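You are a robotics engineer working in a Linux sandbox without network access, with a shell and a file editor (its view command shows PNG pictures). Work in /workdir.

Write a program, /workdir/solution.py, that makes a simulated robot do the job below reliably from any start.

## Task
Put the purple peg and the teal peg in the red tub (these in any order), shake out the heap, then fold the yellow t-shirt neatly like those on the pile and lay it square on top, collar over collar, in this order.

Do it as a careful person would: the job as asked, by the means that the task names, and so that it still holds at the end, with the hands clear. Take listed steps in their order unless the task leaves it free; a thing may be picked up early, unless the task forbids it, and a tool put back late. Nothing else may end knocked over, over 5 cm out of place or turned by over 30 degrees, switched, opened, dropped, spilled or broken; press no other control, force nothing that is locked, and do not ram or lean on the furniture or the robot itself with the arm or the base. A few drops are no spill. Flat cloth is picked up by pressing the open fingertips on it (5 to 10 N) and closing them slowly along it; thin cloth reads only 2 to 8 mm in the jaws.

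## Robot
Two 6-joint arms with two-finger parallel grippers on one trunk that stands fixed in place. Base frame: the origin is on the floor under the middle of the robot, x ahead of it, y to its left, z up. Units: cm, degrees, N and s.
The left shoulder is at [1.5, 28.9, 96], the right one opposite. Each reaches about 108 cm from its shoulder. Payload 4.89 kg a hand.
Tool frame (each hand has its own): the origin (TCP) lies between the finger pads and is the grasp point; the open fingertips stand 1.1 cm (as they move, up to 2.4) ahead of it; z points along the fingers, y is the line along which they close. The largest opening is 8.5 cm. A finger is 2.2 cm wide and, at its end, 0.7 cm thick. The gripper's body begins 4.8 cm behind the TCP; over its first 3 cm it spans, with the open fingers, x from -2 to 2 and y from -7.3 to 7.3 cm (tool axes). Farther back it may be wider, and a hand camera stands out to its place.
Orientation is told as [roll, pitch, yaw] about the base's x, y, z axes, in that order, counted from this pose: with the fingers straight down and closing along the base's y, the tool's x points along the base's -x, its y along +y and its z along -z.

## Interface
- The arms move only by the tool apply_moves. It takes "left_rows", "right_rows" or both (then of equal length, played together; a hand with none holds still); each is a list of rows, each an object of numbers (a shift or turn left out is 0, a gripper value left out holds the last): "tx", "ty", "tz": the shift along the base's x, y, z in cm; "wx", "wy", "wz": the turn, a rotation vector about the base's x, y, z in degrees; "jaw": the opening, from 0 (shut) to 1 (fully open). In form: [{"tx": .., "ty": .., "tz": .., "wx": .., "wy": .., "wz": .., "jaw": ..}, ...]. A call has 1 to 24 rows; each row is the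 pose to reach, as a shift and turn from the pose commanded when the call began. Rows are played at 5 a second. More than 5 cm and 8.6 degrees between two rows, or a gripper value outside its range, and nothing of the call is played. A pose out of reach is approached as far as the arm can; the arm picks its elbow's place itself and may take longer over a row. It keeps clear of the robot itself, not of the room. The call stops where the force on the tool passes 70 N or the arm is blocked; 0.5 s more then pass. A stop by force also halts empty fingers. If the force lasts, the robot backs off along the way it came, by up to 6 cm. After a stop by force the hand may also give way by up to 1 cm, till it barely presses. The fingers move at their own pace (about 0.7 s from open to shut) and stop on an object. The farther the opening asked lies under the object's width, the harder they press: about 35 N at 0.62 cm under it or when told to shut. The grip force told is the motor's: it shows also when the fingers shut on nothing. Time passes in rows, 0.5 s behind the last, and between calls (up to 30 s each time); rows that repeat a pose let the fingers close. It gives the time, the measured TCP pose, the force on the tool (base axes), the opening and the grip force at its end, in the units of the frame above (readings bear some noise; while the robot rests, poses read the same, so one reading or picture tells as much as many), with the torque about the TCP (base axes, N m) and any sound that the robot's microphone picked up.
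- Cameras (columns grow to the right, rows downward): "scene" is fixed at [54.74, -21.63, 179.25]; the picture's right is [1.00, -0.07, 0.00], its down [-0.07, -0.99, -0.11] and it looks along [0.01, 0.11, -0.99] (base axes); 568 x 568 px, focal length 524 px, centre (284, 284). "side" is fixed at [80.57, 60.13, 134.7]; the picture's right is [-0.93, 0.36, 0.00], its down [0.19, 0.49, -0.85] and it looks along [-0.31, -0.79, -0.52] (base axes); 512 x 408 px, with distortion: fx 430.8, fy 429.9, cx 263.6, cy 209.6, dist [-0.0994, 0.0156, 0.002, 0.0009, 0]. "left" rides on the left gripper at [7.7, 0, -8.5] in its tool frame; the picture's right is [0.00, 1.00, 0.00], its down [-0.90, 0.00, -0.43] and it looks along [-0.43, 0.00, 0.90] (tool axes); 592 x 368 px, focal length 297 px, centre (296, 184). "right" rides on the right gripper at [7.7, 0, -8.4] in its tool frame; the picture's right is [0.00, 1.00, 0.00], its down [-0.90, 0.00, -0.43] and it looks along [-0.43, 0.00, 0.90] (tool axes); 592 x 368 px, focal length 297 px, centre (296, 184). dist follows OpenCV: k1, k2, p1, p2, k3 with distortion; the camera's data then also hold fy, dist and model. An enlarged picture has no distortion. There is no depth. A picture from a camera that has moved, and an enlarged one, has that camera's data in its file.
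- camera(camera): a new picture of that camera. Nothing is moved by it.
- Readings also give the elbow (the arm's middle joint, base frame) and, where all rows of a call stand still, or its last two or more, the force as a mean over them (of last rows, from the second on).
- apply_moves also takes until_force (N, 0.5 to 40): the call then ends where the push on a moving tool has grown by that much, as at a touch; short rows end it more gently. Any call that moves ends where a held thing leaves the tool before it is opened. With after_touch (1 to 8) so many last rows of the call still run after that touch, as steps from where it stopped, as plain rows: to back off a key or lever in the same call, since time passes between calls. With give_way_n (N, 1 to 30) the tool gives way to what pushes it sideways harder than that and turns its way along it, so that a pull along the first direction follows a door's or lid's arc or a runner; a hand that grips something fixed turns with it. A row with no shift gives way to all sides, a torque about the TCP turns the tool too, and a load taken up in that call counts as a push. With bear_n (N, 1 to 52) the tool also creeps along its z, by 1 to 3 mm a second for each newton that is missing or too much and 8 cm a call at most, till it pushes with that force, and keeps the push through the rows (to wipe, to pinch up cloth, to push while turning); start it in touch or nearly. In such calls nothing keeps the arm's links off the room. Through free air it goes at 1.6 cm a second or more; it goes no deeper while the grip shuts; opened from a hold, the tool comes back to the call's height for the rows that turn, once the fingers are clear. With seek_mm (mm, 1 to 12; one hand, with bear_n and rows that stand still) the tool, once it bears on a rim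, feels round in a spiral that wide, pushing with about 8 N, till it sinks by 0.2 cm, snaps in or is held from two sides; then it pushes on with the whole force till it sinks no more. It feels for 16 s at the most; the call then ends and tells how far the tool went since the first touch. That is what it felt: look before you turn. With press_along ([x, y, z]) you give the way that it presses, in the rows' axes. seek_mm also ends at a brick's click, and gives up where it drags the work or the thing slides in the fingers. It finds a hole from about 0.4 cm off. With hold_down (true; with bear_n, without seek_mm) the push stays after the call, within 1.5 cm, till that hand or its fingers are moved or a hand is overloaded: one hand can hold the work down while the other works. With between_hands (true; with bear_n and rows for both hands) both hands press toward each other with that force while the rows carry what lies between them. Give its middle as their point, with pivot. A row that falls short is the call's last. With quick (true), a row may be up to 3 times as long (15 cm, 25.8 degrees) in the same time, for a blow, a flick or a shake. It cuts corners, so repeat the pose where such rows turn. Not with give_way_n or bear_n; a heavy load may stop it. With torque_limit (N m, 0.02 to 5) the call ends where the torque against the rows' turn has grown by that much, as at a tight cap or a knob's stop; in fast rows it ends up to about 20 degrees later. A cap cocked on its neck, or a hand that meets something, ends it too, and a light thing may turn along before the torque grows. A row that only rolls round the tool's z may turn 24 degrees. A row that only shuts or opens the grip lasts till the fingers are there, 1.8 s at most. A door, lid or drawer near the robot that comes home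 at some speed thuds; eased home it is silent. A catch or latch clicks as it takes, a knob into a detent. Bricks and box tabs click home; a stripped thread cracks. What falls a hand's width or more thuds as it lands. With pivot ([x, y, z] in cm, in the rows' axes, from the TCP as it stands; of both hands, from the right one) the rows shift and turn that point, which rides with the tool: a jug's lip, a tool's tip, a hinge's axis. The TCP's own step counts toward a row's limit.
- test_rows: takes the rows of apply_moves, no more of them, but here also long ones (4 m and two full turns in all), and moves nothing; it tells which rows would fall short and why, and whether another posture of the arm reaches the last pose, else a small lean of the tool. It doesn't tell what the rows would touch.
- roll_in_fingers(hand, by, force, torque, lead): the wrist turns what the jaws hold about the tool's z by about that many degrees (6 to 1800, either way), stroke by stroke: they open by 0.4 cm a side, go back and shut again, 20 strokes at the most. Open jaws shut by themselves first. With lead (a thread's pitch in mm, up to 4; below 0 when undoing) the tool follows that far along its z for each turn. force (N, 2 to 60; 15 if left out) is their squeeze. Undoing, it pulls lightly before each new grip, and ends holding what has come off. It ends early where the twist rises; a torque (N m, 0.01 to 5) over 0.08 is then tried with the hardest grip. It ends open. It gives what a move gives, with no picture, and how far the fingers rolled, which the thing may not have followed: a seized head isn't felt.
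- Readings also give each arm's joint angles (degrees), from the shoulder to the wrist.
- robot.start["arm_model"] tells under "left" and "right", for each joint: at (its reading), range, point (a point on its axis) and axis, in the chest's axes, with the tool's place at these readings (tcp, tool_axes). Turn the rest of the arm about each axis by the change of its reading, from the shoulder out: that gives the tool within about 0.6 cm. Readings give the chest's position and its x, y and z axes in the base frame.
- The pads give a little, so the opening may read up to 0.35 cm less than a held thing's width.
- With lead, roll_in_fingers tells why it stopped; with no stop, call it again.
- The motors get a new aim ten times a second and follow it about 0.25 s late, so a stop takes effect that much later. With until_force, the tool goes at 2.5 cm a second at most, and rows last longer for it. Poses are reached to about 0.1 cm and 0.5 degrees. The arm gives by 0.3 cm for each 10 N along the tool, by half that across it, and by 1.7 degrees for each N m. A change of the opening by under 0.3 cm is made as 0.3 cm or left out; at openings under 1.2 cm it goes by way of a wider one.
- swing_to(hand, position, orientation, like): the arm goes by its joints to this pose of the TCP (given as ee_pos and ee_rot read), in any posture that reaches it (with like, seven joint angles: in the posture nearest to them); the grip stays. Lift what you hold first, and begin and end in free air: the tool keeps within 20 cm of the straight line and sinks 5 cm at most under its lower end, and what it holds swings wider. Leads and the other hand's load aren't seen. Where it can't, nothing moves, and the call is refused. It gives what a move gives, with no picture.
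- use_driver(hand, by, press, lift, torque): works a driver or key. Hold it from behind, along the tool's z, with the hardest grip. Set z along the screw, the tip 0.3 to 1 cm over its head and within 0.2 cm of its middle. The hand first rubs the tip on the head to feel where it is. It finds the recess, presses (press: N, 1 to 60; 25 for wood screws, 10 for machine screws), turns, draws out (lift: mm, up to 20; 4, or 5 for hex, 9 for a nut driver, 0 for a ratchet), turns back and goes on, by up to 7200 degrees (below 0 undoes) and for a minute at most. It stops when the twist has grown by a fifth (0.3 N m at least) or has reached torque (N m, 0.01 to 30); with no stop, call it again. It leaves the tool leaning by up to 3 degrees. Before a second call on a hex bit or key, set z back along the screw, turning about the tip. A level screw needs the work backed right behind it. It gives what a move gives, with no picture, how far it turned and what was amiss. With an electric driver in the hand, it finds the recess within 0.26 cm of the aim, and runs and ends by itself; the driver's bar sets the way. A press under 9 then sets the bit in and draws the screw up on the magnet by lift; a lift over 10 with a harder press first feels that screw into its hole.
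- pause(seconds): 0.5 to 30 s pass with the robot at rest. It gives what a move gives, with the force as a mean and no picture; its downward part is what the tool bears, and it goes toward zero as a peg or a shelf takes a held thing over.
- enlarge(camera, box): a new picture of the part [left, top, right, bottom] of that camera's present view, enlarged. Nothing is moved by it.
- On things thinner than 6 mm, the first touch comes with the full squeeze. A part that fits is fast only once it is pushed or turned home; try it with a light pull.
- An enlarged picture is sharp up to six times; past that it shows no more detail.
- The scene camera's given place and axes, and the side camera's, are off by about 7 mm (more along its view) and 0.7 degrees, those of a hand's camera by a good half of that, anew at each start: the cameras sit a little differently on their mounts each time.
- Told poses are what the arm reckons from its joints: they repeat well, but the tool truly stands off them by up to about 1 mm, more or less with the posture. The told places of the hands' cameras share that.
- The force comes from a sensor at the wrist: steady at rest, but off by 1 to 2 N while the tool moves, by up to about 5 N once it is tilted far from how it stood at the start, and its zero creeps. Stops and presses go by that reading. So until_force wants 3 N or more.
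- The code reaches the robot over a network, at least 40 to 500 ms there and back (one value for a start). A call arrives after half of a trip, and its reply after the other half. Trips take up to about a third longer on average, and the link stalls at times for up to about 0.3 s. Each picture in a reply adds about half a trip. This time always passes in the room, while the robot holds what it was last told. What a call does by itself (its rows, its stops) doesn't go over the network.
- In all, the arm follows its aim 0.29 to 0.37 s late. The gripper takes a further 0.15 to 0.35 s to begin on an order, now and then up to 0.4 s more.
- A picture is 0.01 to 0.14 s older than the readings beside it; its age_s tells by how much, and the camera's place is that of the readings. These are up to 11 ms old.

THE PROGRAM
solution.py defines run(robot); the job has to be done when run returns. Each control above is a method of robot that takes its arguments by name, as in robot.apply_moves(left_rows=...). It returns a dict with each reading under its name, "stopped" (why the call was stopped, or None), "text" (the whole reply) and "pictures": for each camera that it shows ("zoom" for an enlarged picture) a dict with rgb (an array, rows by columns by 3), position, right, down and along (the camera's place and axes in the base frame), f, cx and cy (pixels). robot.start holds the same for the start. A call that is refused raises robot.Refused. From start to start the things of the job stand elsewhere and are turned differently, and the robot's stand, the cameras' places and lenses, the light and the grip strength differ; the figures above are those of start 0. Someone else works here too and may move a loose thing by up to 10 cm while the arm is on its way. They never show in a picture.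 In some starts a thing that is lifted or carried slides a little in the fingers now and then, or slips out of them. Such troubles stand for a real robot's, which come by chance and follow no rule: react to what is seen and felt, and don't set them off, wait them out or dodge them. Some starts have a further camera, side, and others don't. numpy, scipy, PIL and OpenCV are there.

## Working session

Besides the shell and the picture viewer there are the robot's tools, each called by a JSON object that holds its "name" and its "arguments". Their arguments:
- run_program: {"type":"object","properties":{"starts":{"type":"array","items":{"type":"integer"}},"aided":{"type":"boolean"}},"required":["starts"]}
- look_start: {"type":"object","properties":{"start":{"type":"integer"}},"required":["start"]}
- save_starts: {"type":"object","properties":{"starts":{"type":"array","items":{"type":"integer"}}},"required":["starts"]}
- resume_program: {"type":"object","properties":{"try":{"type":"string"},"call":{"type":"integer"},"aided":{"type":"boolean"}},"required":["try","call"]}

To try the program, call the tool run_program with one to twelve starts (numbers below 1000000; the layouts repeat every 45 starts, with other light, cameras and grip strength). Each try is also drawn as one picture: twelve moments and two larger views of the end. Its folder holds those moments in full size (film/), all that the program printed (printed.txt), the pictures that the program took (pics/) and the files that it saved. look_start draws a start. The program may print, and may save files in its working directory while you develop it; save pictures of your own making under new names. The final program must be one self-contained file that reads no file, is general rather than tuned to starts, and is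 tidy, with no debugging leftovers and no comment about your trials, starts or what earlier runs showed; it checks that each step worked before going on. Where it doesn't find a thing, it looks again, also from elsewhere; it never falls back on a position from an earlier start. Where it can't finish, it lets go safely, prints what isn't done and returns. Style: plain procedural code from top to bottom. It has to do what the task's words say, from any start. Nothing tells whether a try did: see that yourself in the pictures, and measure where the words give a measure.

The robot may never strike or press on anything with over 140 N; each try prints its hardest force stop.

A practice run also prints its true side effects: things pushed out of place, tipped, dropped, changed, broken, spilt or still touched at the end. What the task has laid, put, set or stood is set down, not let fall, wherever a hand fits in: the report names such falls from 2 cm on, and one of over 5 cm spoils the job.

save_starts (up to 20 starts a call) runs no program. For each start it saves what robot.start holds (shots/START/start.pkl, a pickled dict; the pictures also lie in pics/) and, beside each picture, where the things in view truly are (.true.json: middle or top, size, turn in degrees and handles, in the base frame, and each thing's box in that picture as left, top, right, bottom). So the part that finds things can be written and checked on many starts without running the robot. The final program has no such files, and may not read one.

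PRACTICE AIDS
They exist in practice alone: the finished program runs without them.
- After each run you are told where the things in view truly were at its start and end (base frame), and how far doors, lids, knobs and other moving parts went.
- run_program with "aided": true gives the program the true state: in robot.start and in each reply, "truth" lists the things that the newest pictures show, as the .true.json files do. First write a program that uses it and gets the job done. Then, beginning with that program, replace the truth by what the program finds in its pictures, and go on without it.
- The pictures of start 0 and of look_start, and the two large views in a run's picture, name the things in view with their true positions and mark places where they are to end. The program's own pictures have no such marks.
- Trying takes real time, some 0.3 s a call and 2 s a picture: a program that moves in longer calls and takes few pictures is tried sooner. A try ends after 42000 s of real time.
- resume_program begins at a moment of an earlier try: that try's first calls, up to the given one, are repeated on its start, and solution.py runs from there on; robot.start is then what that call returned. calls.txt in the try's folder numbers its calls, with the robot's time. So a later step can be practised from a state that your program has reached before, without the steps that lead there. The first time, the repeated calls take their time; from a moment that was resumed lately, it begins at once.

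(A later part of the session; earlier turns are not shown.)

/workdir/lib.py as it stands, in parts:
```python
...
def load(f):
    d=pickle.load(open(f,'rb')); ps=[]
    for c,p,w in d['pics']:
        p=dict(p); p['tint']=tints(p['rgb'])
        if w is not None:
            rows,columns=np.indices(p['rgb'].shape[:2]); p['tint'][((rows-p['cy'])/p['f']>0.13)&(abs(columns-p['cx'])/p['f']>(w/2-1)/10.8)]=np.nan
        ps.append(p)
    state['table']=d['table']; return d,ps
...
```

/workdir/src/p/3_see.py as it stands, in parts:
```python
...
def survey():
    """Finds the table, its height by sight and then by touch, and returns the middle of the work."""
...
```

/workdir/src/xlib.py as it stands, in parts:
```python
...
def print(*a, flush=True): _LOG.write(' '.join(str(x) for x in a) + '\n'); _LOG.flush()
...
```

View /workdir/pics/m.png

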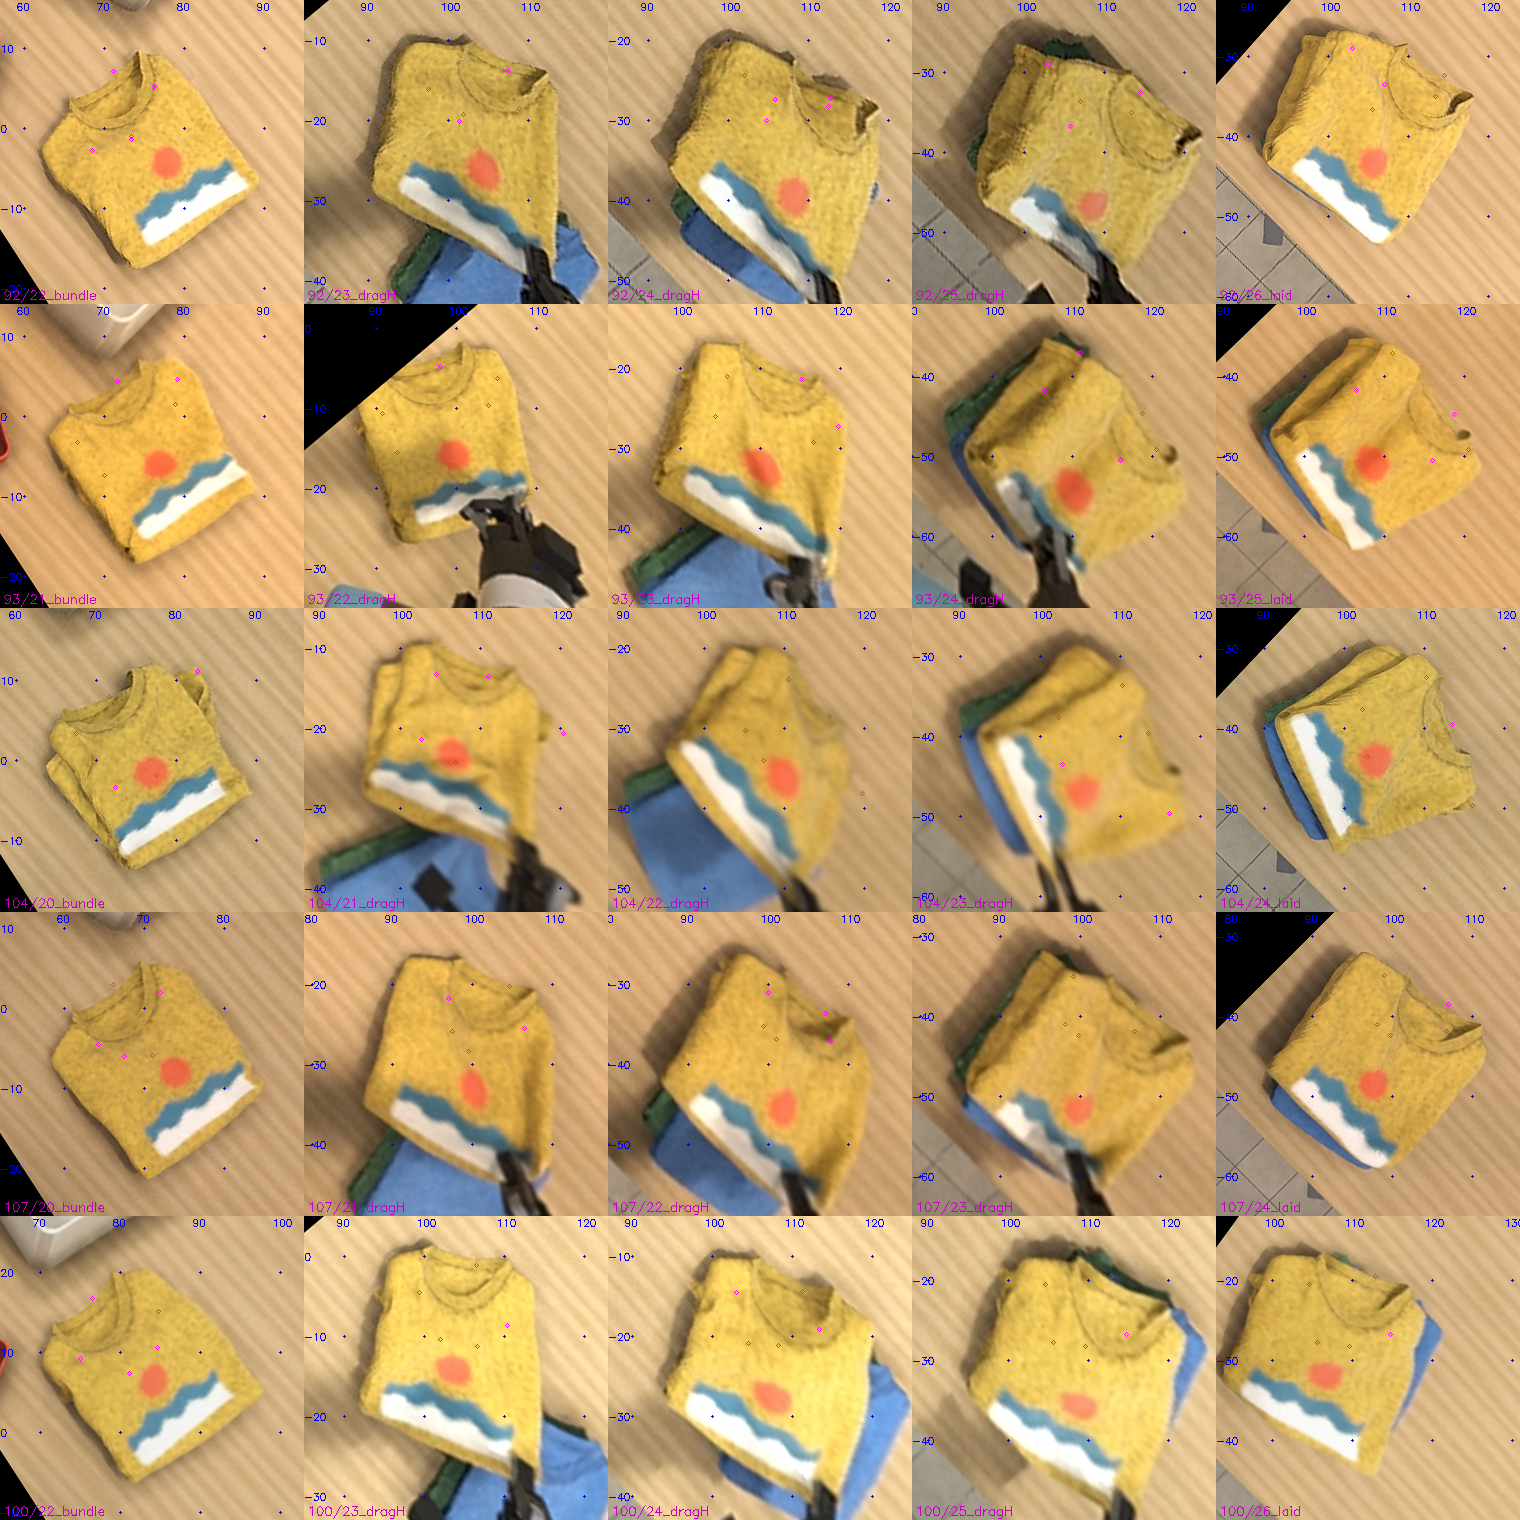

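```bash
cd /workdir; for n in 90 94 99; do echo == $n; grep -B5 '^TROUBLE' runs/012_start$n/log.txt | cut -c1-420; done; echo == 97; grep -A34 '^frame' runs/012_start97/log.txt | grep -v TRUTH | cut -c1-300; echo == 100;  grep -B5 '^MISSED' runs/012_start100/log.txt | cut -c1-300
```

```text
== 90
  . release<carry_over n4  clk 208.1 real 3713 | [ 94.3  -9.7  80.7 -19.7  24.9 -13. ] F[-0.6  0.  -0.5] w2.96 | [ 72.5  -7.   80.6 -19.7  -0.3  12. ] F[ 0.8 -0.3  0.5] w3.04  
  . travel<look n13  clk 211.7 real 3728 | [ 65.1   0.2 122.3 -32.8   7.6  -5. ] F[0.  0.3 0.3] w8.51 | [ 65.2 -19.3 122.4  33.1   7.6   4.7] F[ 0.6 -0.8  1. ] w8.51  
TRUTH side {centre:[81.8 -11.1 74.6] top_z:77.7 own_corners:[[59 -23.7 74.2] [65.4 6.9 74.3] [92.1 -4.4 76.8] [92.4 -31.3 74.5]] lies_open:0.75 neck:[101.1 -8 74.2]}
side left {right:[62.4  2.6]} [59.5  0.2] <90.0>
  . travel<pinch n20  clk 216.8 real 3746 | [ 65.1   0.2 122.4 -32.8   7.5  -5. ] F[-0.3  0.1  0. ] w8.51 | [59.7 -7.8 94.9  0.1 -0.3 -0.3] F[ 0.2 -1.2  0.6] w4.24  [right hand out of reach, approached as far as the arm can: row 15 (row 15: the arm would meet the other arm; short by 3.4 cm and 0.0 degrees)]
TROUBLE a hand fell short of its goal
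== 94
bundle {origin:[ 75.5 -18.5] axis:<128.0> width:19.65 length:19.41 middle:[ 69.6 -10.8] sides:[10.4 10.29] area:362.7}
TRUTH bundle {centre:[71.2 -12.3 75.6] top_z:78.8 own_corners:[[62.5 -9.7 74.2] [71.1 -2.5 74.1] [67.6 -13.2 76.3] [70.8 -8.6 74.5]] lies_open:0.28 neck:[65.7 -1.9 74.2]}
  . travel<draw_onto_pile n9  clk 260.6 real 5671 | [ 51.9  36.  111.9  -0.2  -0.1   0.1] F[ 0.5  0.  -0.5] w8.51 | [ 58.5 -18.4 114.3  32.8   7.5   5. ] F[ 0.7 -0.2 -0.7] w8.47  
  . travel<draw_onto_pile n12  clk 264.6 real 5683 | [ 72.7 -13.3 122.7 -50.1  17.5 -20.4] F[-0.4  1.1 -1.5] w8.51 | [ 58.5 -18.3 114.4  32.8   7.5   5. ] F[ 0.6 -0.1 -0.6] w8.47  
  . travel<pinch n18  clk 268.1 real 5695 | [ 72.7 -13.3 122.7 -50.1  17.5 -20.4] F[-0.4  1.1 -1.1] w8.51 | [ 71.2 -20.8  96.5  25.4  -0.   -0.1] F[ 0.1  0.  -0.1] w5.02  [right hand out of reach, approached as far as the arm can: row 12 (row 12: the arm would meet the other arm; short by 1.4 cm and 1.0 degrees)]
TROUBLE a hand fell short of its goal
== 99
bundle {origin:[80.5 -9. ] axis:<129.7> width:20.95 length:24.52 middle:[72.6  0.4] sides:[11.08 11] area:496.1}
TRUTH bundle {centre:[74.2 -0.8 75.4] top_z:78.2 own_corners:[[66.7 0.4 74.2] [75.7 7.5 74.3] [68.9 3.2 75.5] [71.1 2.4 74.1]] lies_open:0.34 neck:[66.3 10.8 74.2]}
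  . travel<draw_onto_pile n7  clk 235.5 real 5173 | [ 52.   36.1 112.   -0.2   0.1  -0.4] F[-0.6  0.5 -0.2] w8.53 | [ 62.9  -7.6 114.5  32.9   7.5   5. ] F[-0.6  0.  -0.3] w8.53  
  . travel<draw_onto_pile n11  clk 238.5 real 5184 | [ 76.8  -3.9 122.1 -50.2  15.2 -18.3] F[-1.1  2.3 -0.7] w8.53 | [ 62.9  -7.6 114.5  32.9   7.5   5. ] F[-0.8  0.2 -0.2] w8.53  
  . travel<pinch n22  clk 242.4 real 5200 | [ 76.8  -3.9 122.2 -50.1  15.3 -18.3] F[-0.8  2.5 -1.1] w8.53 | [ 77.  -11.3  95.   59.    3.6  -0.2] F[-0.5  0.   0.8] w4.99  [right hand out of reach, approached as far as the arm can: row 16 (row 16: the arm would meet the other arm; short by 0.5 cm and 1.0 degrees)]
TROUBLE a hand fell short of its goal
== 97
frame {origin:[57.2 -9.4] axis:<0.6> width:31.62 length:41.53 middle:[78.  -9.2] sides:[20.12 19.9] area:1376}
side left {left:[89.9 10.7] right:[59.5  6.4]} [57.2 -0.3] <90.6>
  . travel<pinch n13  clk 151.6 real 2667 | [89.9 10.1 76.2  0.9 -0.2 -0.2] F[ 0.5 -0.4 -0.1] w4.24 | [59.9  5.7 76.5  0.5 15.7  0. ] F[-0.7 -0.2  0.2] w4.24  
  . pinch<pinch_edge n3  clk 153.2 real 2723 | [89.8 10.1 74.2  0.8  0.  -0.4] F[ 0.7 -0.1  5. ] w4.29 | [60.1  6.  75.9  0.1 16.4  3.7] F[-1.6 -6.5 32.3] w4.39  
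MISSED the fingers came down on something
  . let_go<fold_side n4  clk 154.9 real 2764 | [89.9 10.1 88.6  0.8  0.1 -5.2] F[ 0.3 -1.  -0.1] w4.24 | [59.9  5.8 87.2  0.5 15.7  0. ] F[-0.4 -0.1 -0.2] w4.24  
  . travel<look n11  clk 158.1 real 2777 | [ 63.2   0.5 122.5 -32.9   7.7  -4.9] F[ 0.4 -0.8 -0.5] w8.53 | [ 63.1 -18.9 122.5  32.7   7.6   5. ] F[-0.3  0.   0. ] w8.53  
side left {left:[89.4 10.9] right:[59.5  6.4]} [57.2 -0.3] <90.6>
  . travel<pinch n13  clk 162.4 real 2800 | [89.4 10.3 76.2  0.6 -0.   0.2] F[-0.2 -0.3  0.1] w4.24 | [59.9  5.8 76.5  0.4 15.8  0.2] F[-0.5 -0.2  0. ] w4.21  
  . pinch<pinch_edge n3  clk 163.9 real 2839 | [89.3 10.3 74.2  0.5  0.1  0. ] F[-0.1 -0.5  5.2] w4.29 | [60.1  6.1 75.9  0.  16.8  3.6] F[-1.9 -4.8 31.5] w4.39  
MISSED the fingers came down on something
  . let_go<fold_side n4  clk 165.6 real 2875 | [89.3 10.4 88.6  0.5  0.  -4.9] F[ 0.  -0.7 -0.9] w4.24 | [59.8  5.7 87.2  0.4 16.   0.1] F[-0.5 -0.1 -0.4] w4.21  
  . travel<look n11  clk 168.8 real 2887 | [ 63.1   0.5 122.5 -33.    7.4  -4.9] F[ 0.2 -0.5  0. ] w8.53 | [ 63.1 -18.8 122.5  33.    7.8   5.1] F[-0.9  0.  -0.1] w8.53  
side left {left:[89.2 11.1] right:[59.5  6.4]} [57.2 -0.3] <90.6>
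  . travel<pinch n13  clk 173.2 real 2906 | [89.3 10.4 76.2  0.6 -0.   0.2] F[-0.2  0.1  0. ] w4.24 | [60.   5.8 76.5  0.7 15.9  0.3] F[-0.3 -0.4  0.4] w4.24  
  . pinch<pinch_edge n3  clk 174.7 real 2947 | [89.2 10.3 74.2  0.5  0.1 -0.1] F[-0.6 -1.   7.8] w4.29 | [60.2  6.1 75.8  0.4 16.7  3.9] F[-2.3 -5.3 31.7] w4.39  
MISSED the fingers came down on something
  . let_go<fold_side n4  clk 176.6 real 2989 | [89.2 10.4 88.6  0.6 -0.   0.1] F[ 0.  -0.4 -0.7] w4.24 | [59.9  5.8 87.3  0.7 15.9  0.3] F[-0.5 -0.1 -0.8] w4.24  
  . travel<look n11  clk 179.8 real 3001 | [ 63.1   0.5 122.5 -33.1   7.6  -4.8] F[ 0.5 -0.7 -0.5] w8.53 | [ 63.1 -18.8 122.4  33.2   7.7   5.2] F[-0.5  0.  -0.2] w8.53  
side left {left:[89.  11.2] right:[59.5  6.4]} [57.2 -0.3] <90.6>
  . travel<pinch n13  clk 184.1 real 3018 | [89.  10.6 76.3  0.6  0.1 -0.3] F[ 0.4 -0.9  0.2] w4.24 | [59.9  5.7 76.5  0.7 16.2 -0. ] F[-0.3  0.   0.5] w4.16  
  . pinch<pinch_edge n3  clk 185.7 real 3061 | [89.1 10.5 74.2  0.5  0.3 -0.5] F[-1.1 -0.6  7. ] w4.29 | [59.9  5.8 74.2  0.7 16.3  0.1] F[-0.3 -1.6  4.9] w4.21  
  . pinch<pinch_edge n5  clk 192.8 real 3394 | [89.1  9.1 74.4  0.5 -0.   0.1] F[0.8 0.9 6.5] w0.39 | [59.8  4.3 74.4  0.7 16.3  0.4] F[-0.1  0.1  2.6] w0.36  
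  . carry_over<fold_over n10  clk 195.8 real 3506 | [89.3 -7.9 75.8  0.8 15.  -3.1] F[ 0.2 -0.4 -0.9] w0.39 | [60.  -3.8 75.6  0.6 -0.1 11.8] F[-0.5  0.1  0.5] w0.36  
  . release<carry_over n1  clk 197.5 real 3569 | [89.3 -7.9 75.8  0.8 15.  -3.1] F[ 0.6 -0.2 -0.9] w2.99 | [59.9 -3.8 75.6  0.6 -0.1 11.8] F[-0.6  0.1  0.6] w3.04  
  . release<carry_over n4  clk 199.3 real 3622 | [ 89.3 -11.8  80.9   0.7  19.8  -8. ] F[ 0.5 -0.2 -1.4] w2.99 | [60.  -7.7 80.5  0.6 -0.  12. ] F[-0.3 -0.1 -0.8] w3.04  
  . travel<look n12  clk 202.8 real 3644 | [ 63.1   0.5 122.4 -33.1   7.8  -5.1] F[ 0.1 -1.1 -0.1] w8.53 | [ 63.1 -18.9 122.4  32.8   7.6   4.9] F[-0.8  0.3 -0.4] w8.53  
TROUBLE a side of the shirt would not fold in
  . let_go<run n1  clk 205.4 real 3659 | [ 63.2   0.5 122.5 -33.1   7.6  -5. ] F[ 0.2 -1.3 -0.5] w8.53 | [ 63.1 -18.9 122.4  32.8   7.7   4.8] F[-0.2  0.2 -0.3] w8.53  
== 100
first edge 9.986 90.38 18.15
side right {left:[ 70.5 -22.1] right:[102.5 -27.6]} [ 88.7 -14.8] <-89.6>
  . travel<pinch n24  clk 191.2 real 3525 | [ 71.  -21.4  76.6   0.7  24.    0.3] F[-1.7 -0.1  0.5] w4.16 | [103.3 -27.3  78.  -19.6  38.1 -14. ] F[-0.4 -1.3 17.2] w4.40  
  . pinch<pinch_edge n3  clk 193.4 real 3584 | [ 71.  -21.4  74.4   0.7  24.    0.3] F[-2.4 -0.7  4.6] w4.16 | [103.4 -26.9  75.9 -19.7  39.2 -13.2] F[ 3.   3.3 21.5] w5.88  
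  . pinch<pinch_edge n5  clk 195.5 real 3667 | [ 70.9 -20.1  74.7   0.4  24.    0.2] F[-1.   0.   3.1] w1.08 | [103.1 -25.6  75.1 -19.6  38.3 -13.2] F[0.2 2.  6.1] w1.68 stopped in row 4 (right hand): the held thing left the tool; the commanded pose is now the measured one [stopped in row 4 (right h
MISSED the fingers caught no cloth
--
side right {left:[ 70.6 -21.8] right:[102.4 -26.7]} [ 88.7 -14.8] <-89.6>
  . travel<pinch n24  clk 211 real 3819 | [ 69.3 -17.4  90.4   0.3   0.   -4.4] F[0.2 0.  0.1] w4.24 | [102.7 -26.4  88.6 -19.6  23.2  -6.6] F[ 0.4 -0.9  1.2] w4.16  
  . travel<pinch n4  clk 212.7 real 3825 | [ 70.6 -21.3  76.1   0.3   0.   -0.1] F[ 0.2 -0.7  0. ] w4.24 | [102.7 -26.4  76.2 -19.4  18.1  -6.7] F[ 0.5 -0.3  0.3] w4.16  
  . pinch<pinch_edge n3  clk 214.8 real 3866 | [ 70.5 -21.2  74.    0.3   0.2   0. ] F[ 0.6 -0.3  5.8] w4.24 | [102.8 -26.6  75.3 -20.1  18.7  -8.2] F[-8.6 -5.4 21.4] w4.72  
  . pinch<pinch_edge n5  clk 217.9 real 3962 | [ 70.6 -19.8  74.3   0.2   0.1  -0.1] F[ 0.2 -0.6  1.4] w0.44 | [102.7 -24.9  74.6 -19.8  18.5  -7.1] F[ 0.1 -0.8  2.1] w0.00 stopped in row 5 (right hand): the held thing left the tool; the commanded pose is now the measured one [stopped in row 5 (righ
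MISSED the fingers caught no cloth
```

```bash
cd /workdir; python3 view.py 7 4.5 28 lay1,lay2,side 012 90,91,92,93,94,96,97,99,100,101,104,107
```

```text
(no output)
```

View /workdir/pics/m.png

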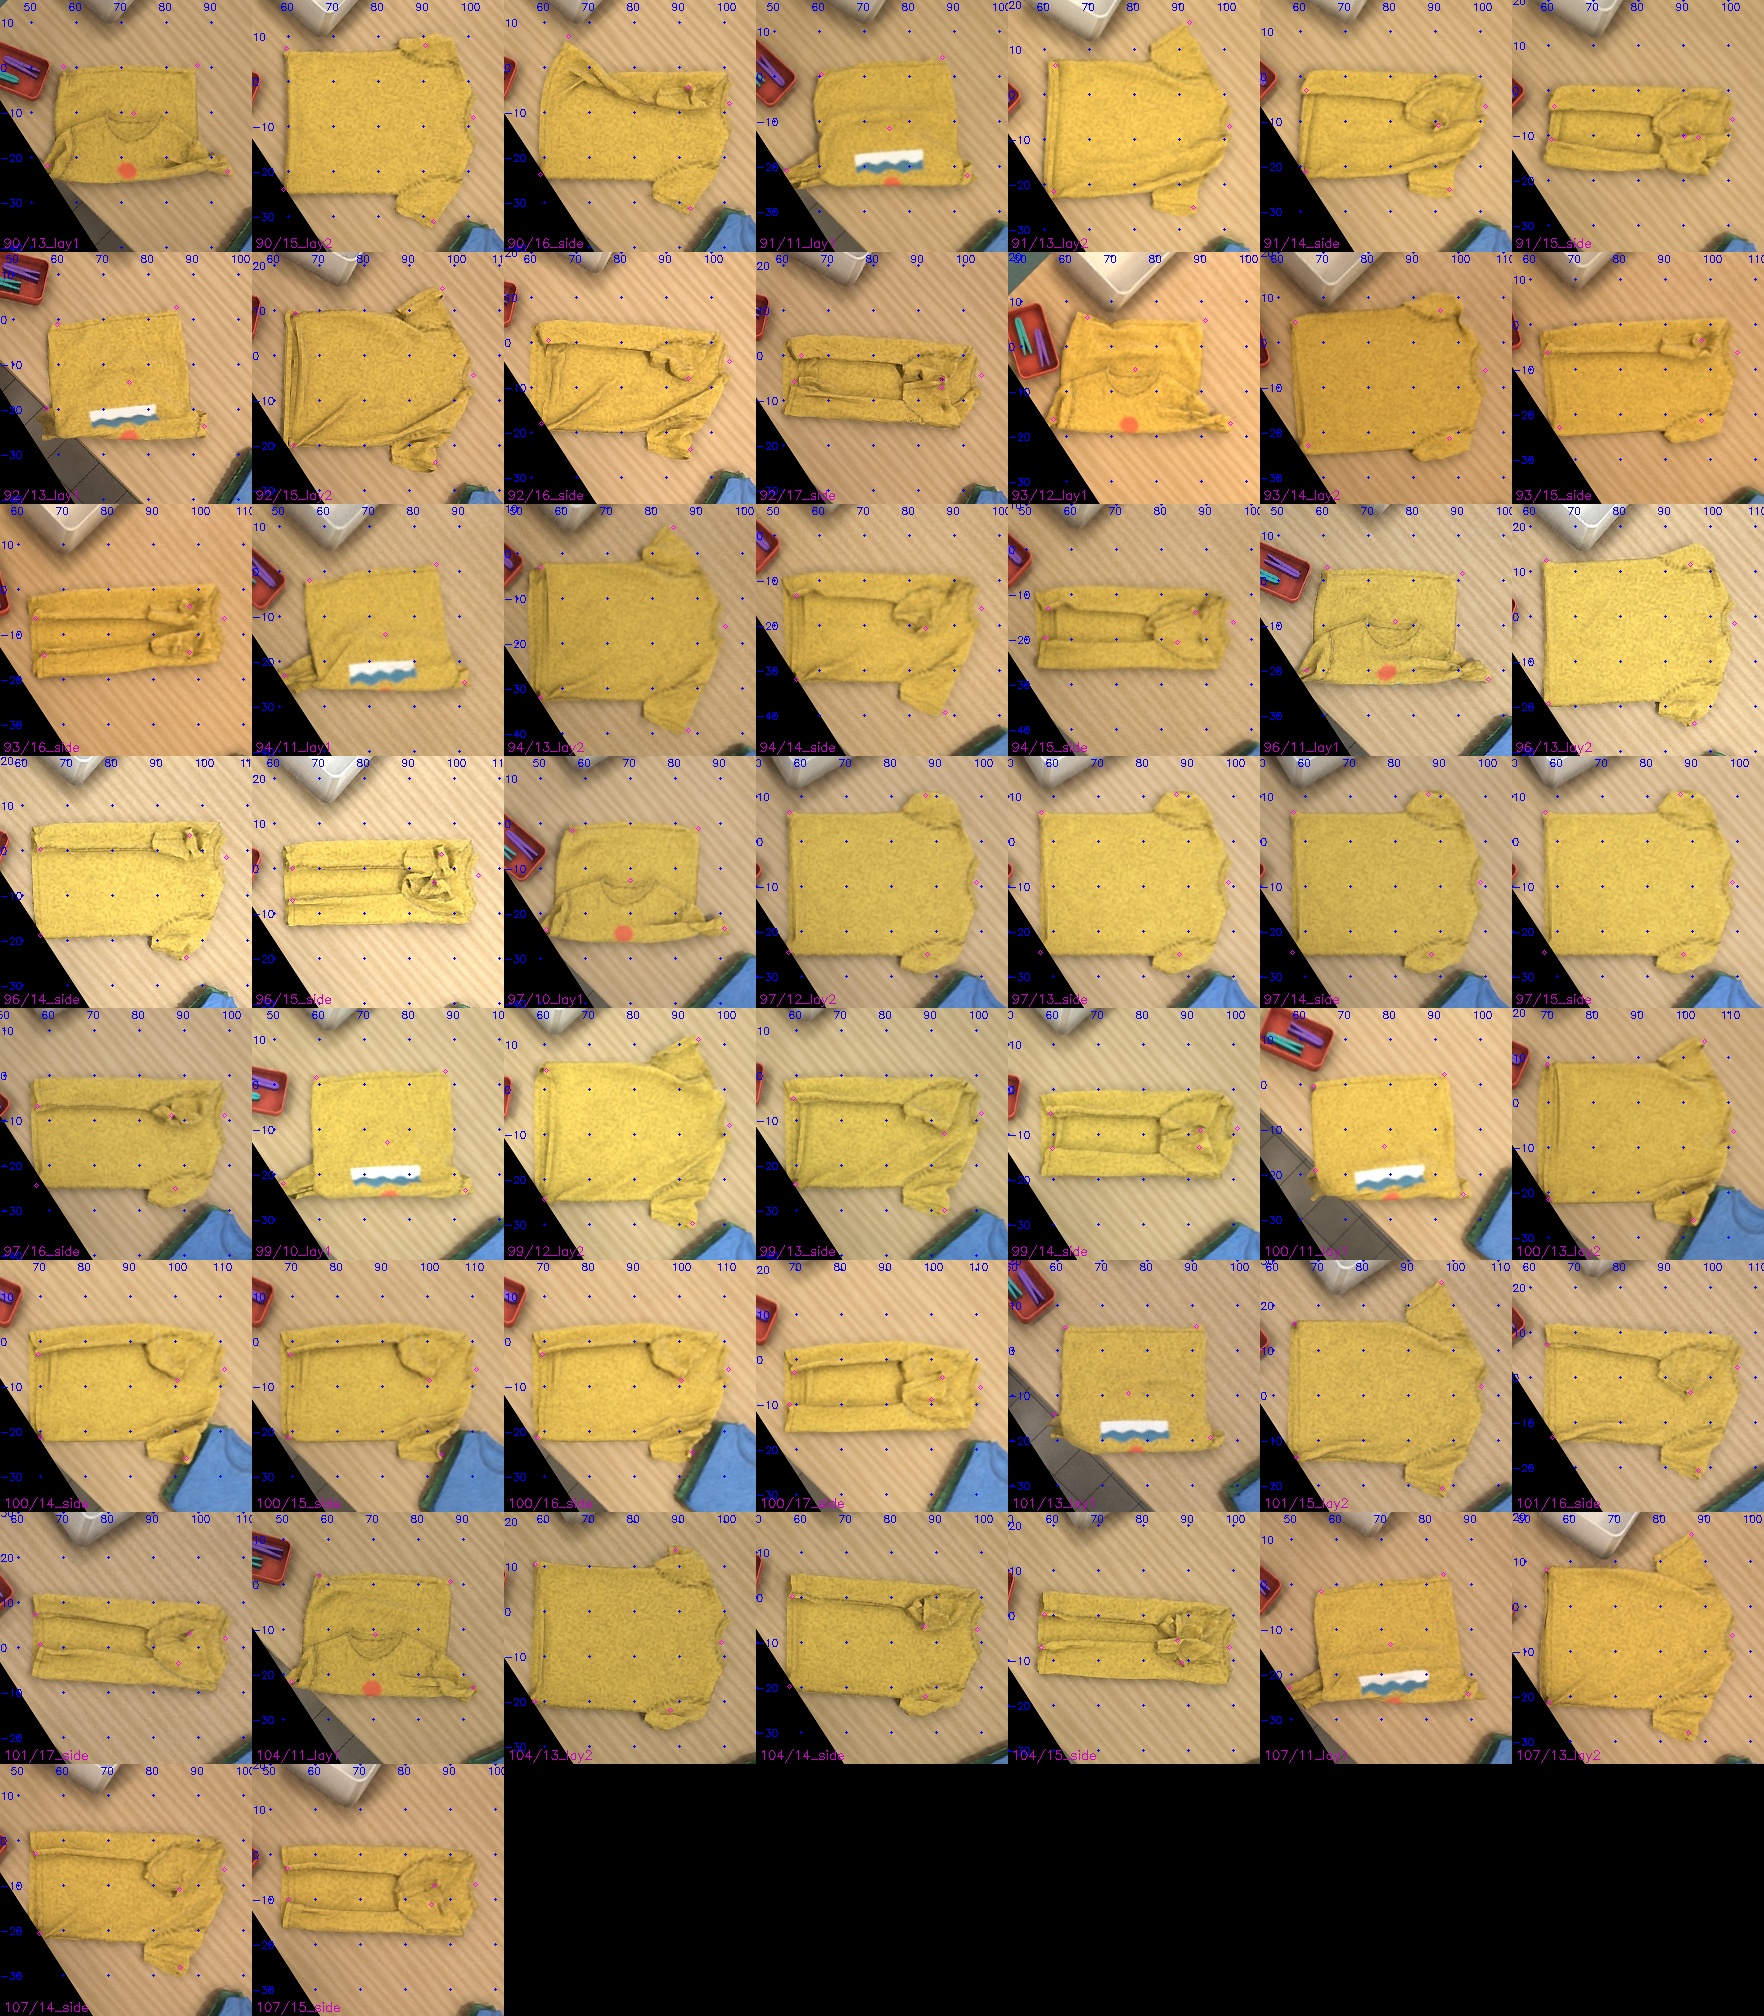

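```bash
cd /workdir; cat lib.py; sed -n 1,200p mock.py; python3 - <<'E'
import pickle,glob,cv2,numpy as np
ims=[]
for n in (90,97,100,93):
    f=sorted(glob.glob(f'runs/012_start{n}/*site.png'))[1]; im=cv2.imread(f)
    t=pickle.load(open(sorted(glob.glob(f'runs/012_start{n}/*survey.pkl'))[0],'rb'))['truth']['small washing basket']; print(t)
    box=cv2.boxPoints((tuple(t['centre'][:2]),tuple(t['size'][:2]),t['yaw']))
    px=np.column_stack([(box[:,0]-20)*4,599-(box[:,1]+85)*4]).astype(np.int32)
    cv2.polylines(im,[px],True,(0,255,0)); ims.append(im)
cv2.imwrite('pics/m.png',np.hstack(ims))
E
```

```text
import os,glob,pickle,numpy as np,cv2
os.makedirs('/tmp/mk/y_start0',exist_ok=True); os.chdir('/tmp/mk/y_start0'); exec(open('/workdir/solution.py').read()); os.chdir('/workdir')
note=lambda *a:None
def load(f):
    d=pickle.load(open(f,'rb')); ps=[]
    for c,p,w in d['pics']:
        p=dict(p); p['tint']=tints(p['rgb'])
        if w is not None:
            rows,columns=np.indices(p['rgb'].shape[:2]); p['tint'][((rows-p['cy'])/p['f']>0.13)&(abs(columns-p['cx'])/p['f']>(w/2-1)/10.8)]=np.nan
        ps.append(p)
    state['table']=d['table']; return d,ps
def last(run,n,tag): return sorted(glob.glob(f'/workdir/runs/{run}_start{n}/*_{tag}.pkl'))[-1]
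def setup(run,n): d,ps=load(last(run,n,'survey')); map_table(ps); return d,ps
import pickle,sys,os,json,numpy as np,cv2,time
from scipy.spatial.transform import Rotation as Rot
src=open('/workdir/solution.py').read()
D=np.diag([-1.,1,-1]); HN=('left','right')
def hd(a): return np.array([np.cos(np.radians(a)),np.sin(np.radians(a))])
def lf(v): return np.array([-v[1],v[0]])
def rect(c,yaw,a,b): e=hd(yaw);f=lf(e); return np.array([c+e*a/2*i+f*b/2*j for i,j in((1,1),(-1,1),(-1,-1),(1,-1))])
def layout(no):
    tr={}
    for c in ('scene','left','right','side'):
        for t in json.load(open(f'/workdir/shots/{no}/pics/000_{c}.true.json'))['things']: tr[t['name']]=t
    return {**pickle.load(open('/workdir/layouts.pkl','rb'))[no],**tr}
class Refused(Exception): pass
class R:
    Refused=Refused
    def __init__(s,no,g):
        s.g=g; s.start=pickle.load(open(f'/workdir/shots/{no}/start.pkl','rb')); tr=layout(no); s.no=no
        s.H=H=np.array(tr['yellow t-shirt']['centre'][:2]); get=lambda k,d:(np.array(tr[k]['centre'][:2]),tr[k]['yaw']) if k in tr else d
        s.o={'tub':get('red tub',0),'purple':get('purple peg',0),'teal':get('teal peg',0),'basket':get('small washing basket',(H+[-8,32],-135)),'pile':get('folded blue t-shirt',(H+[22.5,-38.5],-42))}
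        s.p={h:(np.array(s.start[h+'_ee_pos']),Rot.from_euler('xyz',s.start[h+'_ee_rot'],degrees=True).as_matrix()@D) for h in HN}
        s.w={h:8.5 for h in HN}; s.held={h:None for h in HN}; s.t=0; s.stage=0; s.sg=1 if tr['yellow t-shirt']['neck'][0]>H[0] else -1; s.worst=0
        s.shirt=[(H+s.sg*np.array([[11.5,-5],[10.5,3.5],[4,4],[0,9],[-8,4],[-12,2],[-9,-3],[-3,-7]]),0,0.6,(205,175,70)),(rect(H,0,9,8),0,9,(205,175,70))]
    def rep(s,stopped=None):
        r={'clock':round(s.t,1),'text':'','stopped':stopped,'pictures':{}}
        for h in HN:
            r[h+'_ee_pos']=s.p[h][0].tolist(); r[h+'_ee_rot']=Rot.from_matrix(s.p[h][1]@D).as_euler('xyz',degrees=True).tolist(); r[h+'_width']=s.w[h]; r[h+'_contact_force']=[0,0,0]; r[h+'_finger_force']=0
        return r
    def tip(s,h): return s.p[h][0]+2.4*s.p[h][1][:,2]
    def released(s):
        Y=(205,175,70); a,b=s.tip('left')[:2],s.tip('right')[:2]; m=(a+b)/2; l=(a-b)/np.linalg.norm(a-b); ax=-lf(l); s.stage+=1
        P=lambda pts,o,ax:np.array([o+p*ax+q*lf(ax) for p,q in pts])
        if s.stage==1:
            s.shirt=[(P([(-1,20),(4,19),(23,14.5),(23,-14.5),(4,-19),(-1,-20)],m,ax),0,.6,Y)]
            s.shirt+=[(P([(1,2),(4,2),(4,-2),(1,-2)],m,ax),.6,.6,(225,85,55))] if s.sg>0 else [(P([(1,8),(4,8),(4,-8),(1,-8)],m,ax),.6,.6,(225,220,210))]
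        else:
            if s.stage==2: s.fr=(m-2.7*ax,ax)
            half=lambda f:[(0,9.5),(40,9.5),(41,6),(39,0)] if f else [(0,15.5),(25,15.5),(23,18.5),(31,22.5),(38.5,15.5),(41,6),(39,0)]
            if s.stage<6: s.shirt=[(P(half(s.stage>3)+[(p,-q) for p,q in half(s.stage>4)[::-1]],*s.fr),0,.6,Y)]
            if s.stage==6: s.shirt=[(P([(18,9.5),(41,9.5),(41,-9.5),(18,-9.5)],*s.fr),0,2,Y)]
            if s.stage==7: s.shirt=[(P([(-3,9.3),(19,9.3),(19,-9.3),(-3,-9.3)],m,-ax),0,2,Y)]
            if s.stage>=8:
                c,y=s.o['pile']; s.shirt=[(P([(-11,9.5),(11,9.5),(11,-9.5),(-11,-9.5)],c,hd(y+90)),4.2,6.3,Y)]
    def apply_moves(s,until_force=None,quick=False,**k):
        n=None; base=dict(s.p); stopped=None; k={h:k[h+'_rows'] for h in HN if h+'_rows' in k}; ns={len(v) for v in k.values()}
        assert len(ns)==1 and 1<=min(ns)<=24,ns
        for i in range(min(ns)):
            rel=False; s.t+=.2
            for h,rows in k.items():
                w=rows[i]; p=base[h][0]+[w['tx'],w['ty'],w['tz']]; Rr=Rot.from_rotvec(np.radians([w['wx'],w['wy'],w['wz']])).as_matrix()@base[h][1]
                q=3 if quick else 1
                assert np.linalg.norm(p-s.p[h][0])<=5*q and np.degrees(Rot.from_matrix(Rr@s.p[h][1].T).magnitude())<=8.6*q,'step'
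                s.p[h]=(p,Rr); t=s.tip(h)
                fl=78.2 if np.linalg.norm(t[:2]-s.o['pile'][0])<9 else 74
                if until_force and t[2]<fl: s.p[h]=(p+[0,0,fl-t[2]],Rr); stopped='touch'
                if s.held[h] in s.o: s.o[s.held[h]]=(t[:2],np.degrees(np.arctan2(-Rr[1,0],-Rr[0,0])))
                if 'jaw' in w:
                    assert 0<=w['jaw']<=1; j=w['jaw']*8.5
                    if j<1.4 and not s.held[h] and t[2]<78:
                        for c in ('purple','teal'):
                            if np.linalg.norm(t[:2]-s.o[c][0])<1.5: s.held[h]=c
                        if j<.1 and not s.held[h] and np.linalg.norm(s.o['tub'][0]-s.o['teal'][0])<6 and t[2]<76: s.held[h]='cloth'
                    if j>2 and s.held[h]: rel|=s.held[h]=='cloth'; s.held[h]=None
                    s.w[h]=j if not s.held[h] else .4 if s.held[h]=='cloth' else 1.64
            if until_force==3 and np.linalg.norm(s.tip('left')-s.tip('right'))>(28 if s.stage==1 else 41): stopped='taut'
            if rel: s.released()
            s.check()
            if stopped: break
        s.t+=.7
        return s.rep(stopped)
    def check(s):
        g=s.g; st=g['state']
        if 'table' not in st: return
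        old=st['reply']; st['reply']=s.rep(); sh=[g['arm_balls'](h,g['measured_pose'](h,st[h][3])[None]) for h in HN]; o=g['overlap'](sh[0][0],sh[1][0])[0]
        if max(o,sh[0][1][0],sh[1][1][0])>0.9: s.bad.append((round(s.t,1),[f for f in (sys._getframe(i).f_code.co_name for i in (3,4,5)) if f not in('play','move')][0],s.stage,round(o,1),round(sh[0][1][0],1),round(sh[1][1][0],1)))
        st['reply']=old
    def camera(s,camera):
        p=dict(s.start['pictures'][camera])
        if camera in HN:
            t,Rr=s.p[camera]; p.update(position=t+Rr@[7.7,0,-8.5],right=Rr@[0,1,0],down=Rr@[-.903,0,-.43],along=Rr@[-.43,0,.903])
            im=np.full((368,592,3),(120,117,110),'u1')
            def draw(poly,z0,z1,col):
                poly=np.vstack([np.linspace(a,b,40) for a,b in zip(poly,np.roll(poly,-1,0))]); out=[]
                for z in np.linspace(z0,z1,max(1,int((z1-z0)*2))):
                    d=np.c_[poly,np.full(len(poly),74+z)]-p['position']; w=d@p['along']; ok=w>2
                    if ok.sum()>2: cv2.fillPoly(im,[np.rint(np.c_[p['cx']+p['f']*(d@p['right'])/w,p['cy']+p['f']*(d@p['down'])/w][ok]*8).astype('i4')],col,cv2.LINE_AA,3)
            c=s.H+[-49,7]; u=hd(-45);v=hd(45)
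            draw(np.array([c,c+u*160,c+u*160+v*72,c+v*72]),0,0,(200,170,125))
            draw(rect(*s.o['basket'],28,19),0,8.5,(225,222,210)); draw(rect(*s.o['tub'],15,9),0,3,(175,65,50))
            draw(rect(*s.o['pile'],18.9,22.9),0,2.1,(50,85,55)); draw(rect(*s.o['pile'],18.9,22.9),2.1,4.2,(85,130,190))
            c,y=s.o['pile']; draw(np.array([c+a*hd(y+90)+b*hd(y) for a,b in [(9,5),(6,0),(9,-5),(6.8,0)]]),4.2,4.2,(60,95,150))
            for k,col in (('purple',(140,85,185)),('teal',(55,165,150))):
                if k not in s.held.values(): draw(rect(*s.o[k],8.4,1.8),0,1.6,col)
            if 'cloth' not in s.held.values():
                for l in s.shirt: draw(*l)
            p['rgb']=im
        r=s.rep(); r['pictures']={camera:p}; s.t+=.3; return r
    def pause(s,seconds): s.t+=seconds; return s.rep()
if __name__=='__main__':
  for no in map(int,sys.argv[1:]):
    d=f'/tmp/mk/x_start{no}'; os.makedirs(d,exist_ok=True); os.chdir(d); os.system('rm -f *'); g={}; exec(compile(src,'solution.py','exec'),g)
    r=R(no%45,g); r.bad=[]; t0=time.process_time(); g['run'](r)
    bad={}
    for b in [b for b in r.bad if 'peg' not in b[1]]: k=b[1:3]; bad[k]=np.maximum(bad.get(k,0),b[3:]).round(1)
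    print('start',no,'sim',round(r.t),'cpu',round(time.process_time()-t0,1),'stage',r.stage,{k:v.tolist() for k,v in bad.items()})Traceback (most recent call last):
  File "<stdin>", line 5, in <module>
KeyError: 'small washing basket'
```

View /workdir/pics/m.png

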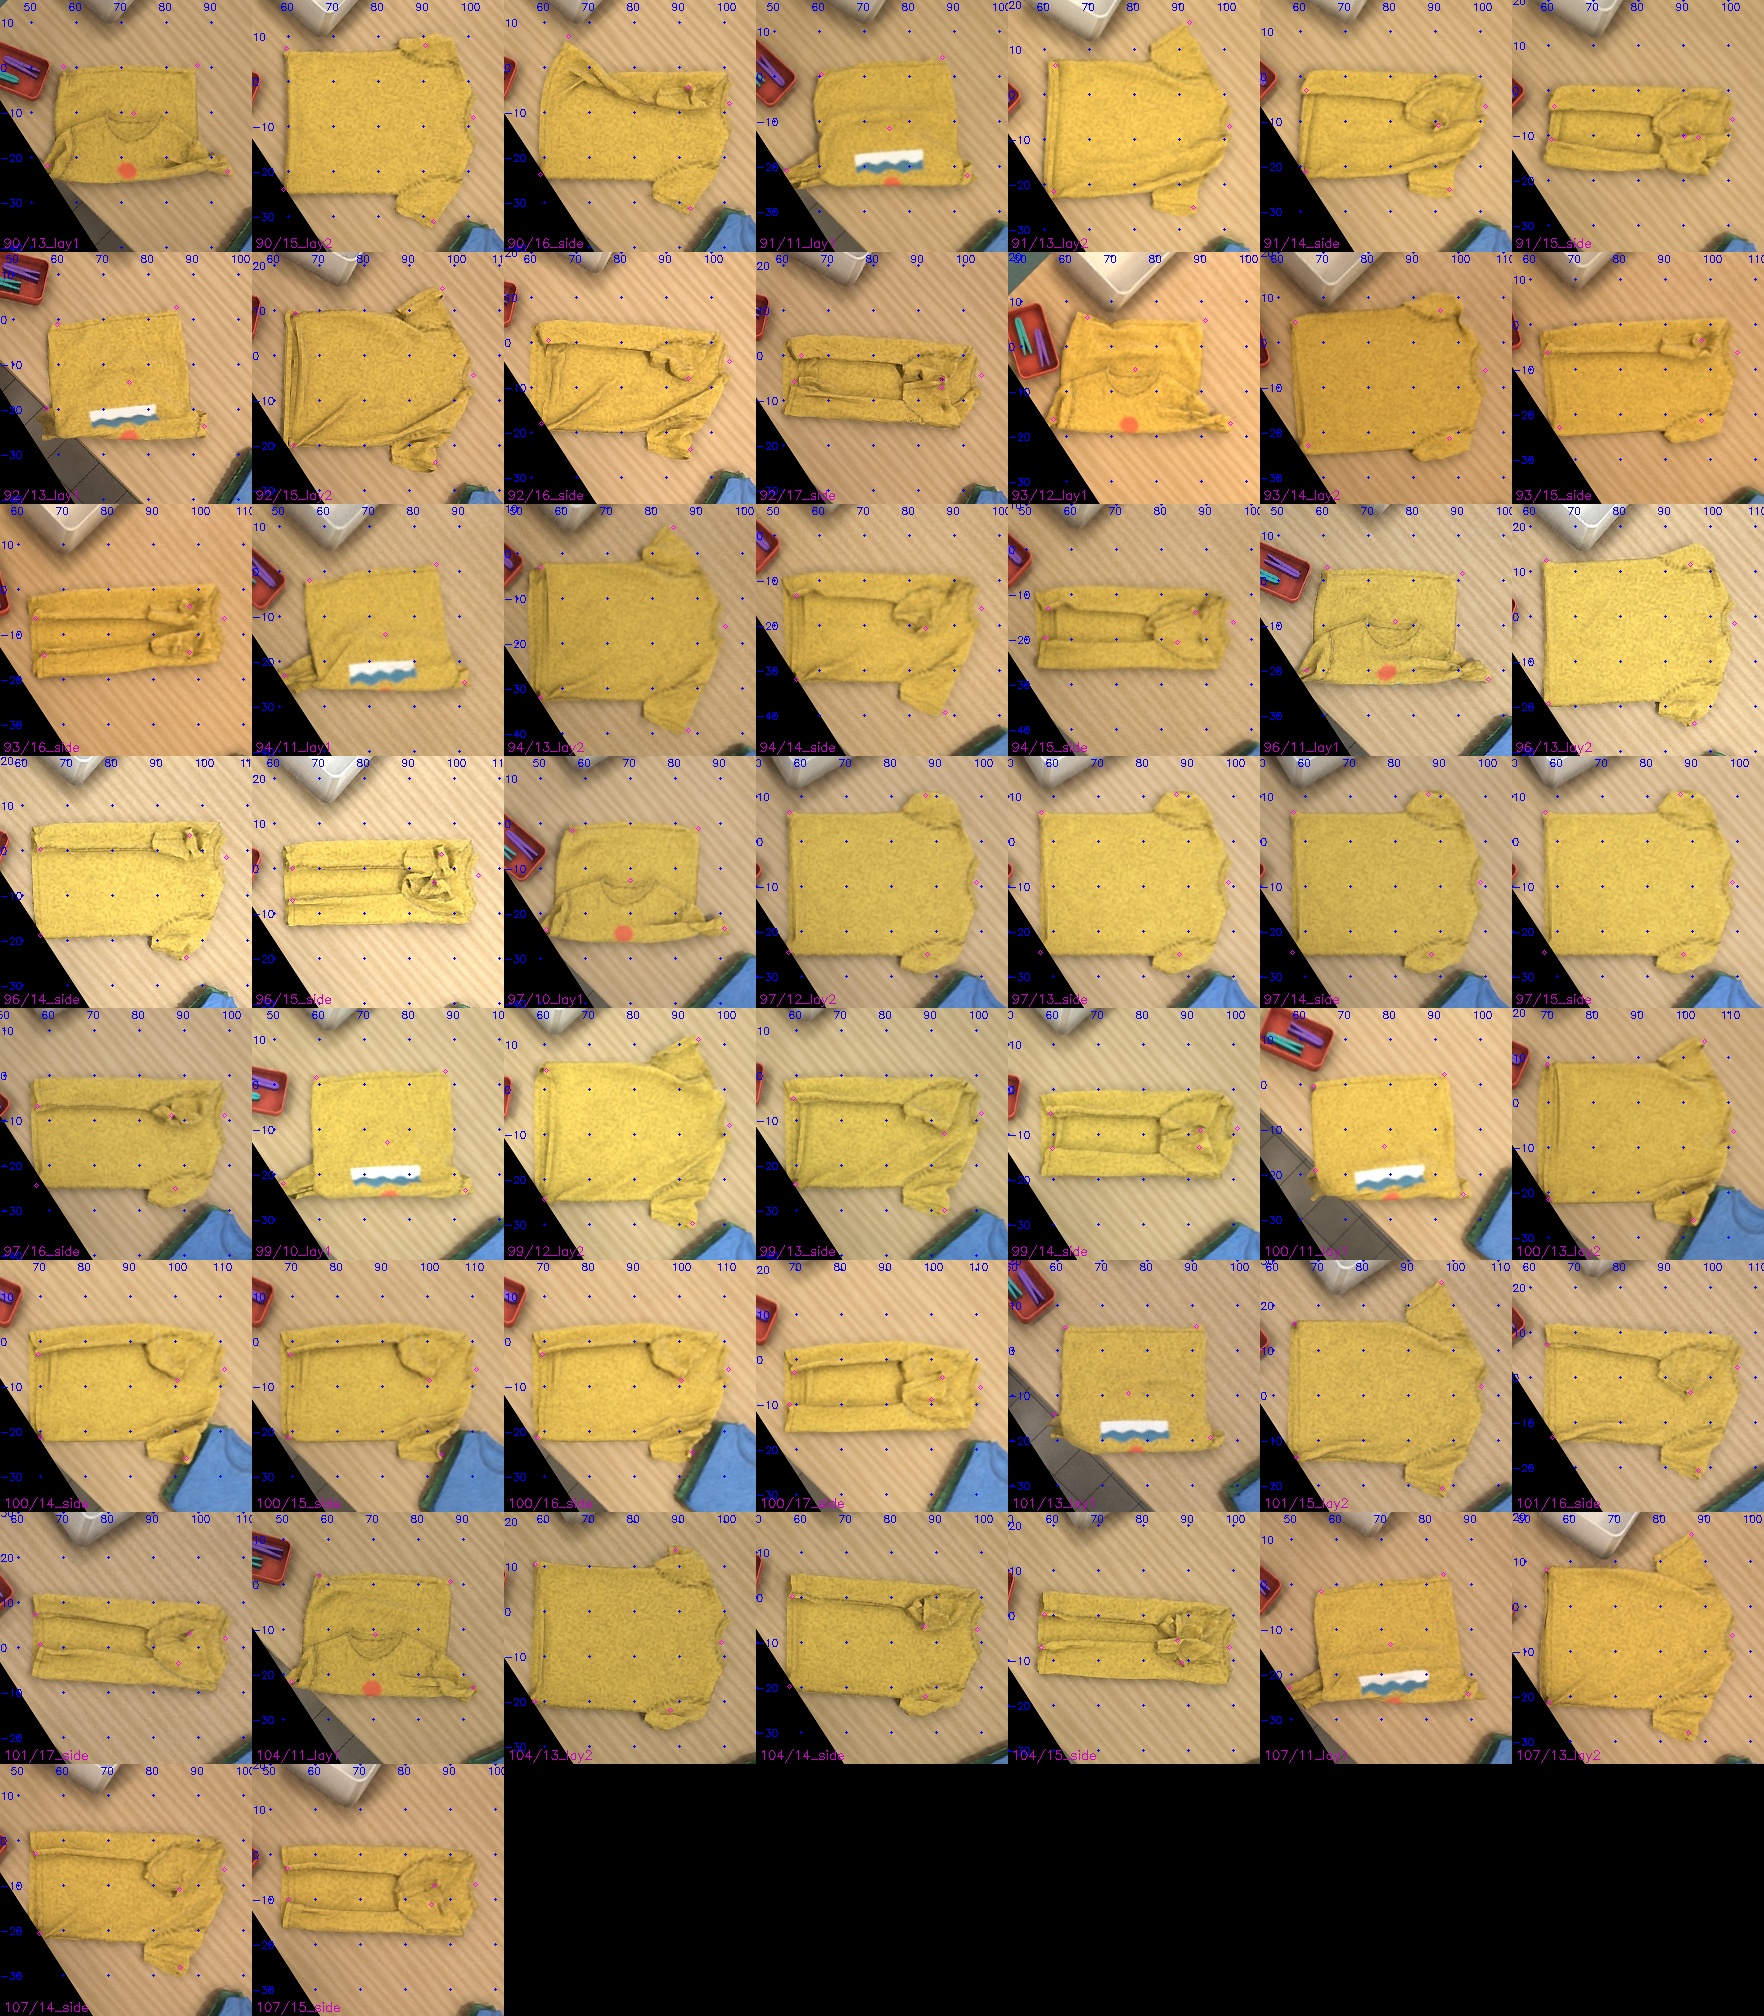

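```bash
cd /workdir; python3 - <<'E'
import pickle,glob,cv2,numpy as np
ims=[]
for n in (90,97,100,93):
    f=sorted(glob.glob(f'runs/012_start{n}/*site.png'))[1]; im=cv2.imread(f)
    t=pickle.load(open(sorted(glob.glob(f'runs/012_start{n}/*lay2.pkl'))[0],'rb'))['truth'].get('small washing basket'); print(t)
    if t:
      box=cv2.boxPoints((tuple(t['centre'][:2]),tuple(t['size'][:2]),t['yaw']))
      px=np.column_stack([(box[:,0]-20)*4,599-(box[:,1]+85)*4]).astype(np.int32)
      cv2.polylines(im,[px],True,(0,255,0))
    ims.append(im[50:480,40:440])
cv2.imwrite('pics/m.png',np.hstack(ims))
E
```

```text
{'name': 'small washing basket', 'centre': [70.2, 26.7, 78.2], 'size': [28.0, 19.0, 8.5], 'yaw': -132.0, 'tilt': 0, 'foot_top_z': [74.0, 82.5]}
{'name': 'small washing basket', 'centre': [65.8, 26.3, 78.2], 'size': [28.0, 19.0, 8.5], 'yaw': -150.0, 'tilt': 0, 'foot_top_z': [74.0, 82.5]}
{'name': 'small washing basket', 'centre': [77.0, 36.1, 78.2], 'size': [28.0, 19.0, 8.5], 'yaw': -147.0, 'tilt': 0, 'foot_top_z': [74.0, 82.5]}
{'name': 'small washing basket', 'centre': [73.9, 23.7, 78.2], 'size': [28.0, 19.0, 8.5], 'yaw': -135.0, 'tilt': 0, 'foot_top_z': [74.0, 82.5]}
```

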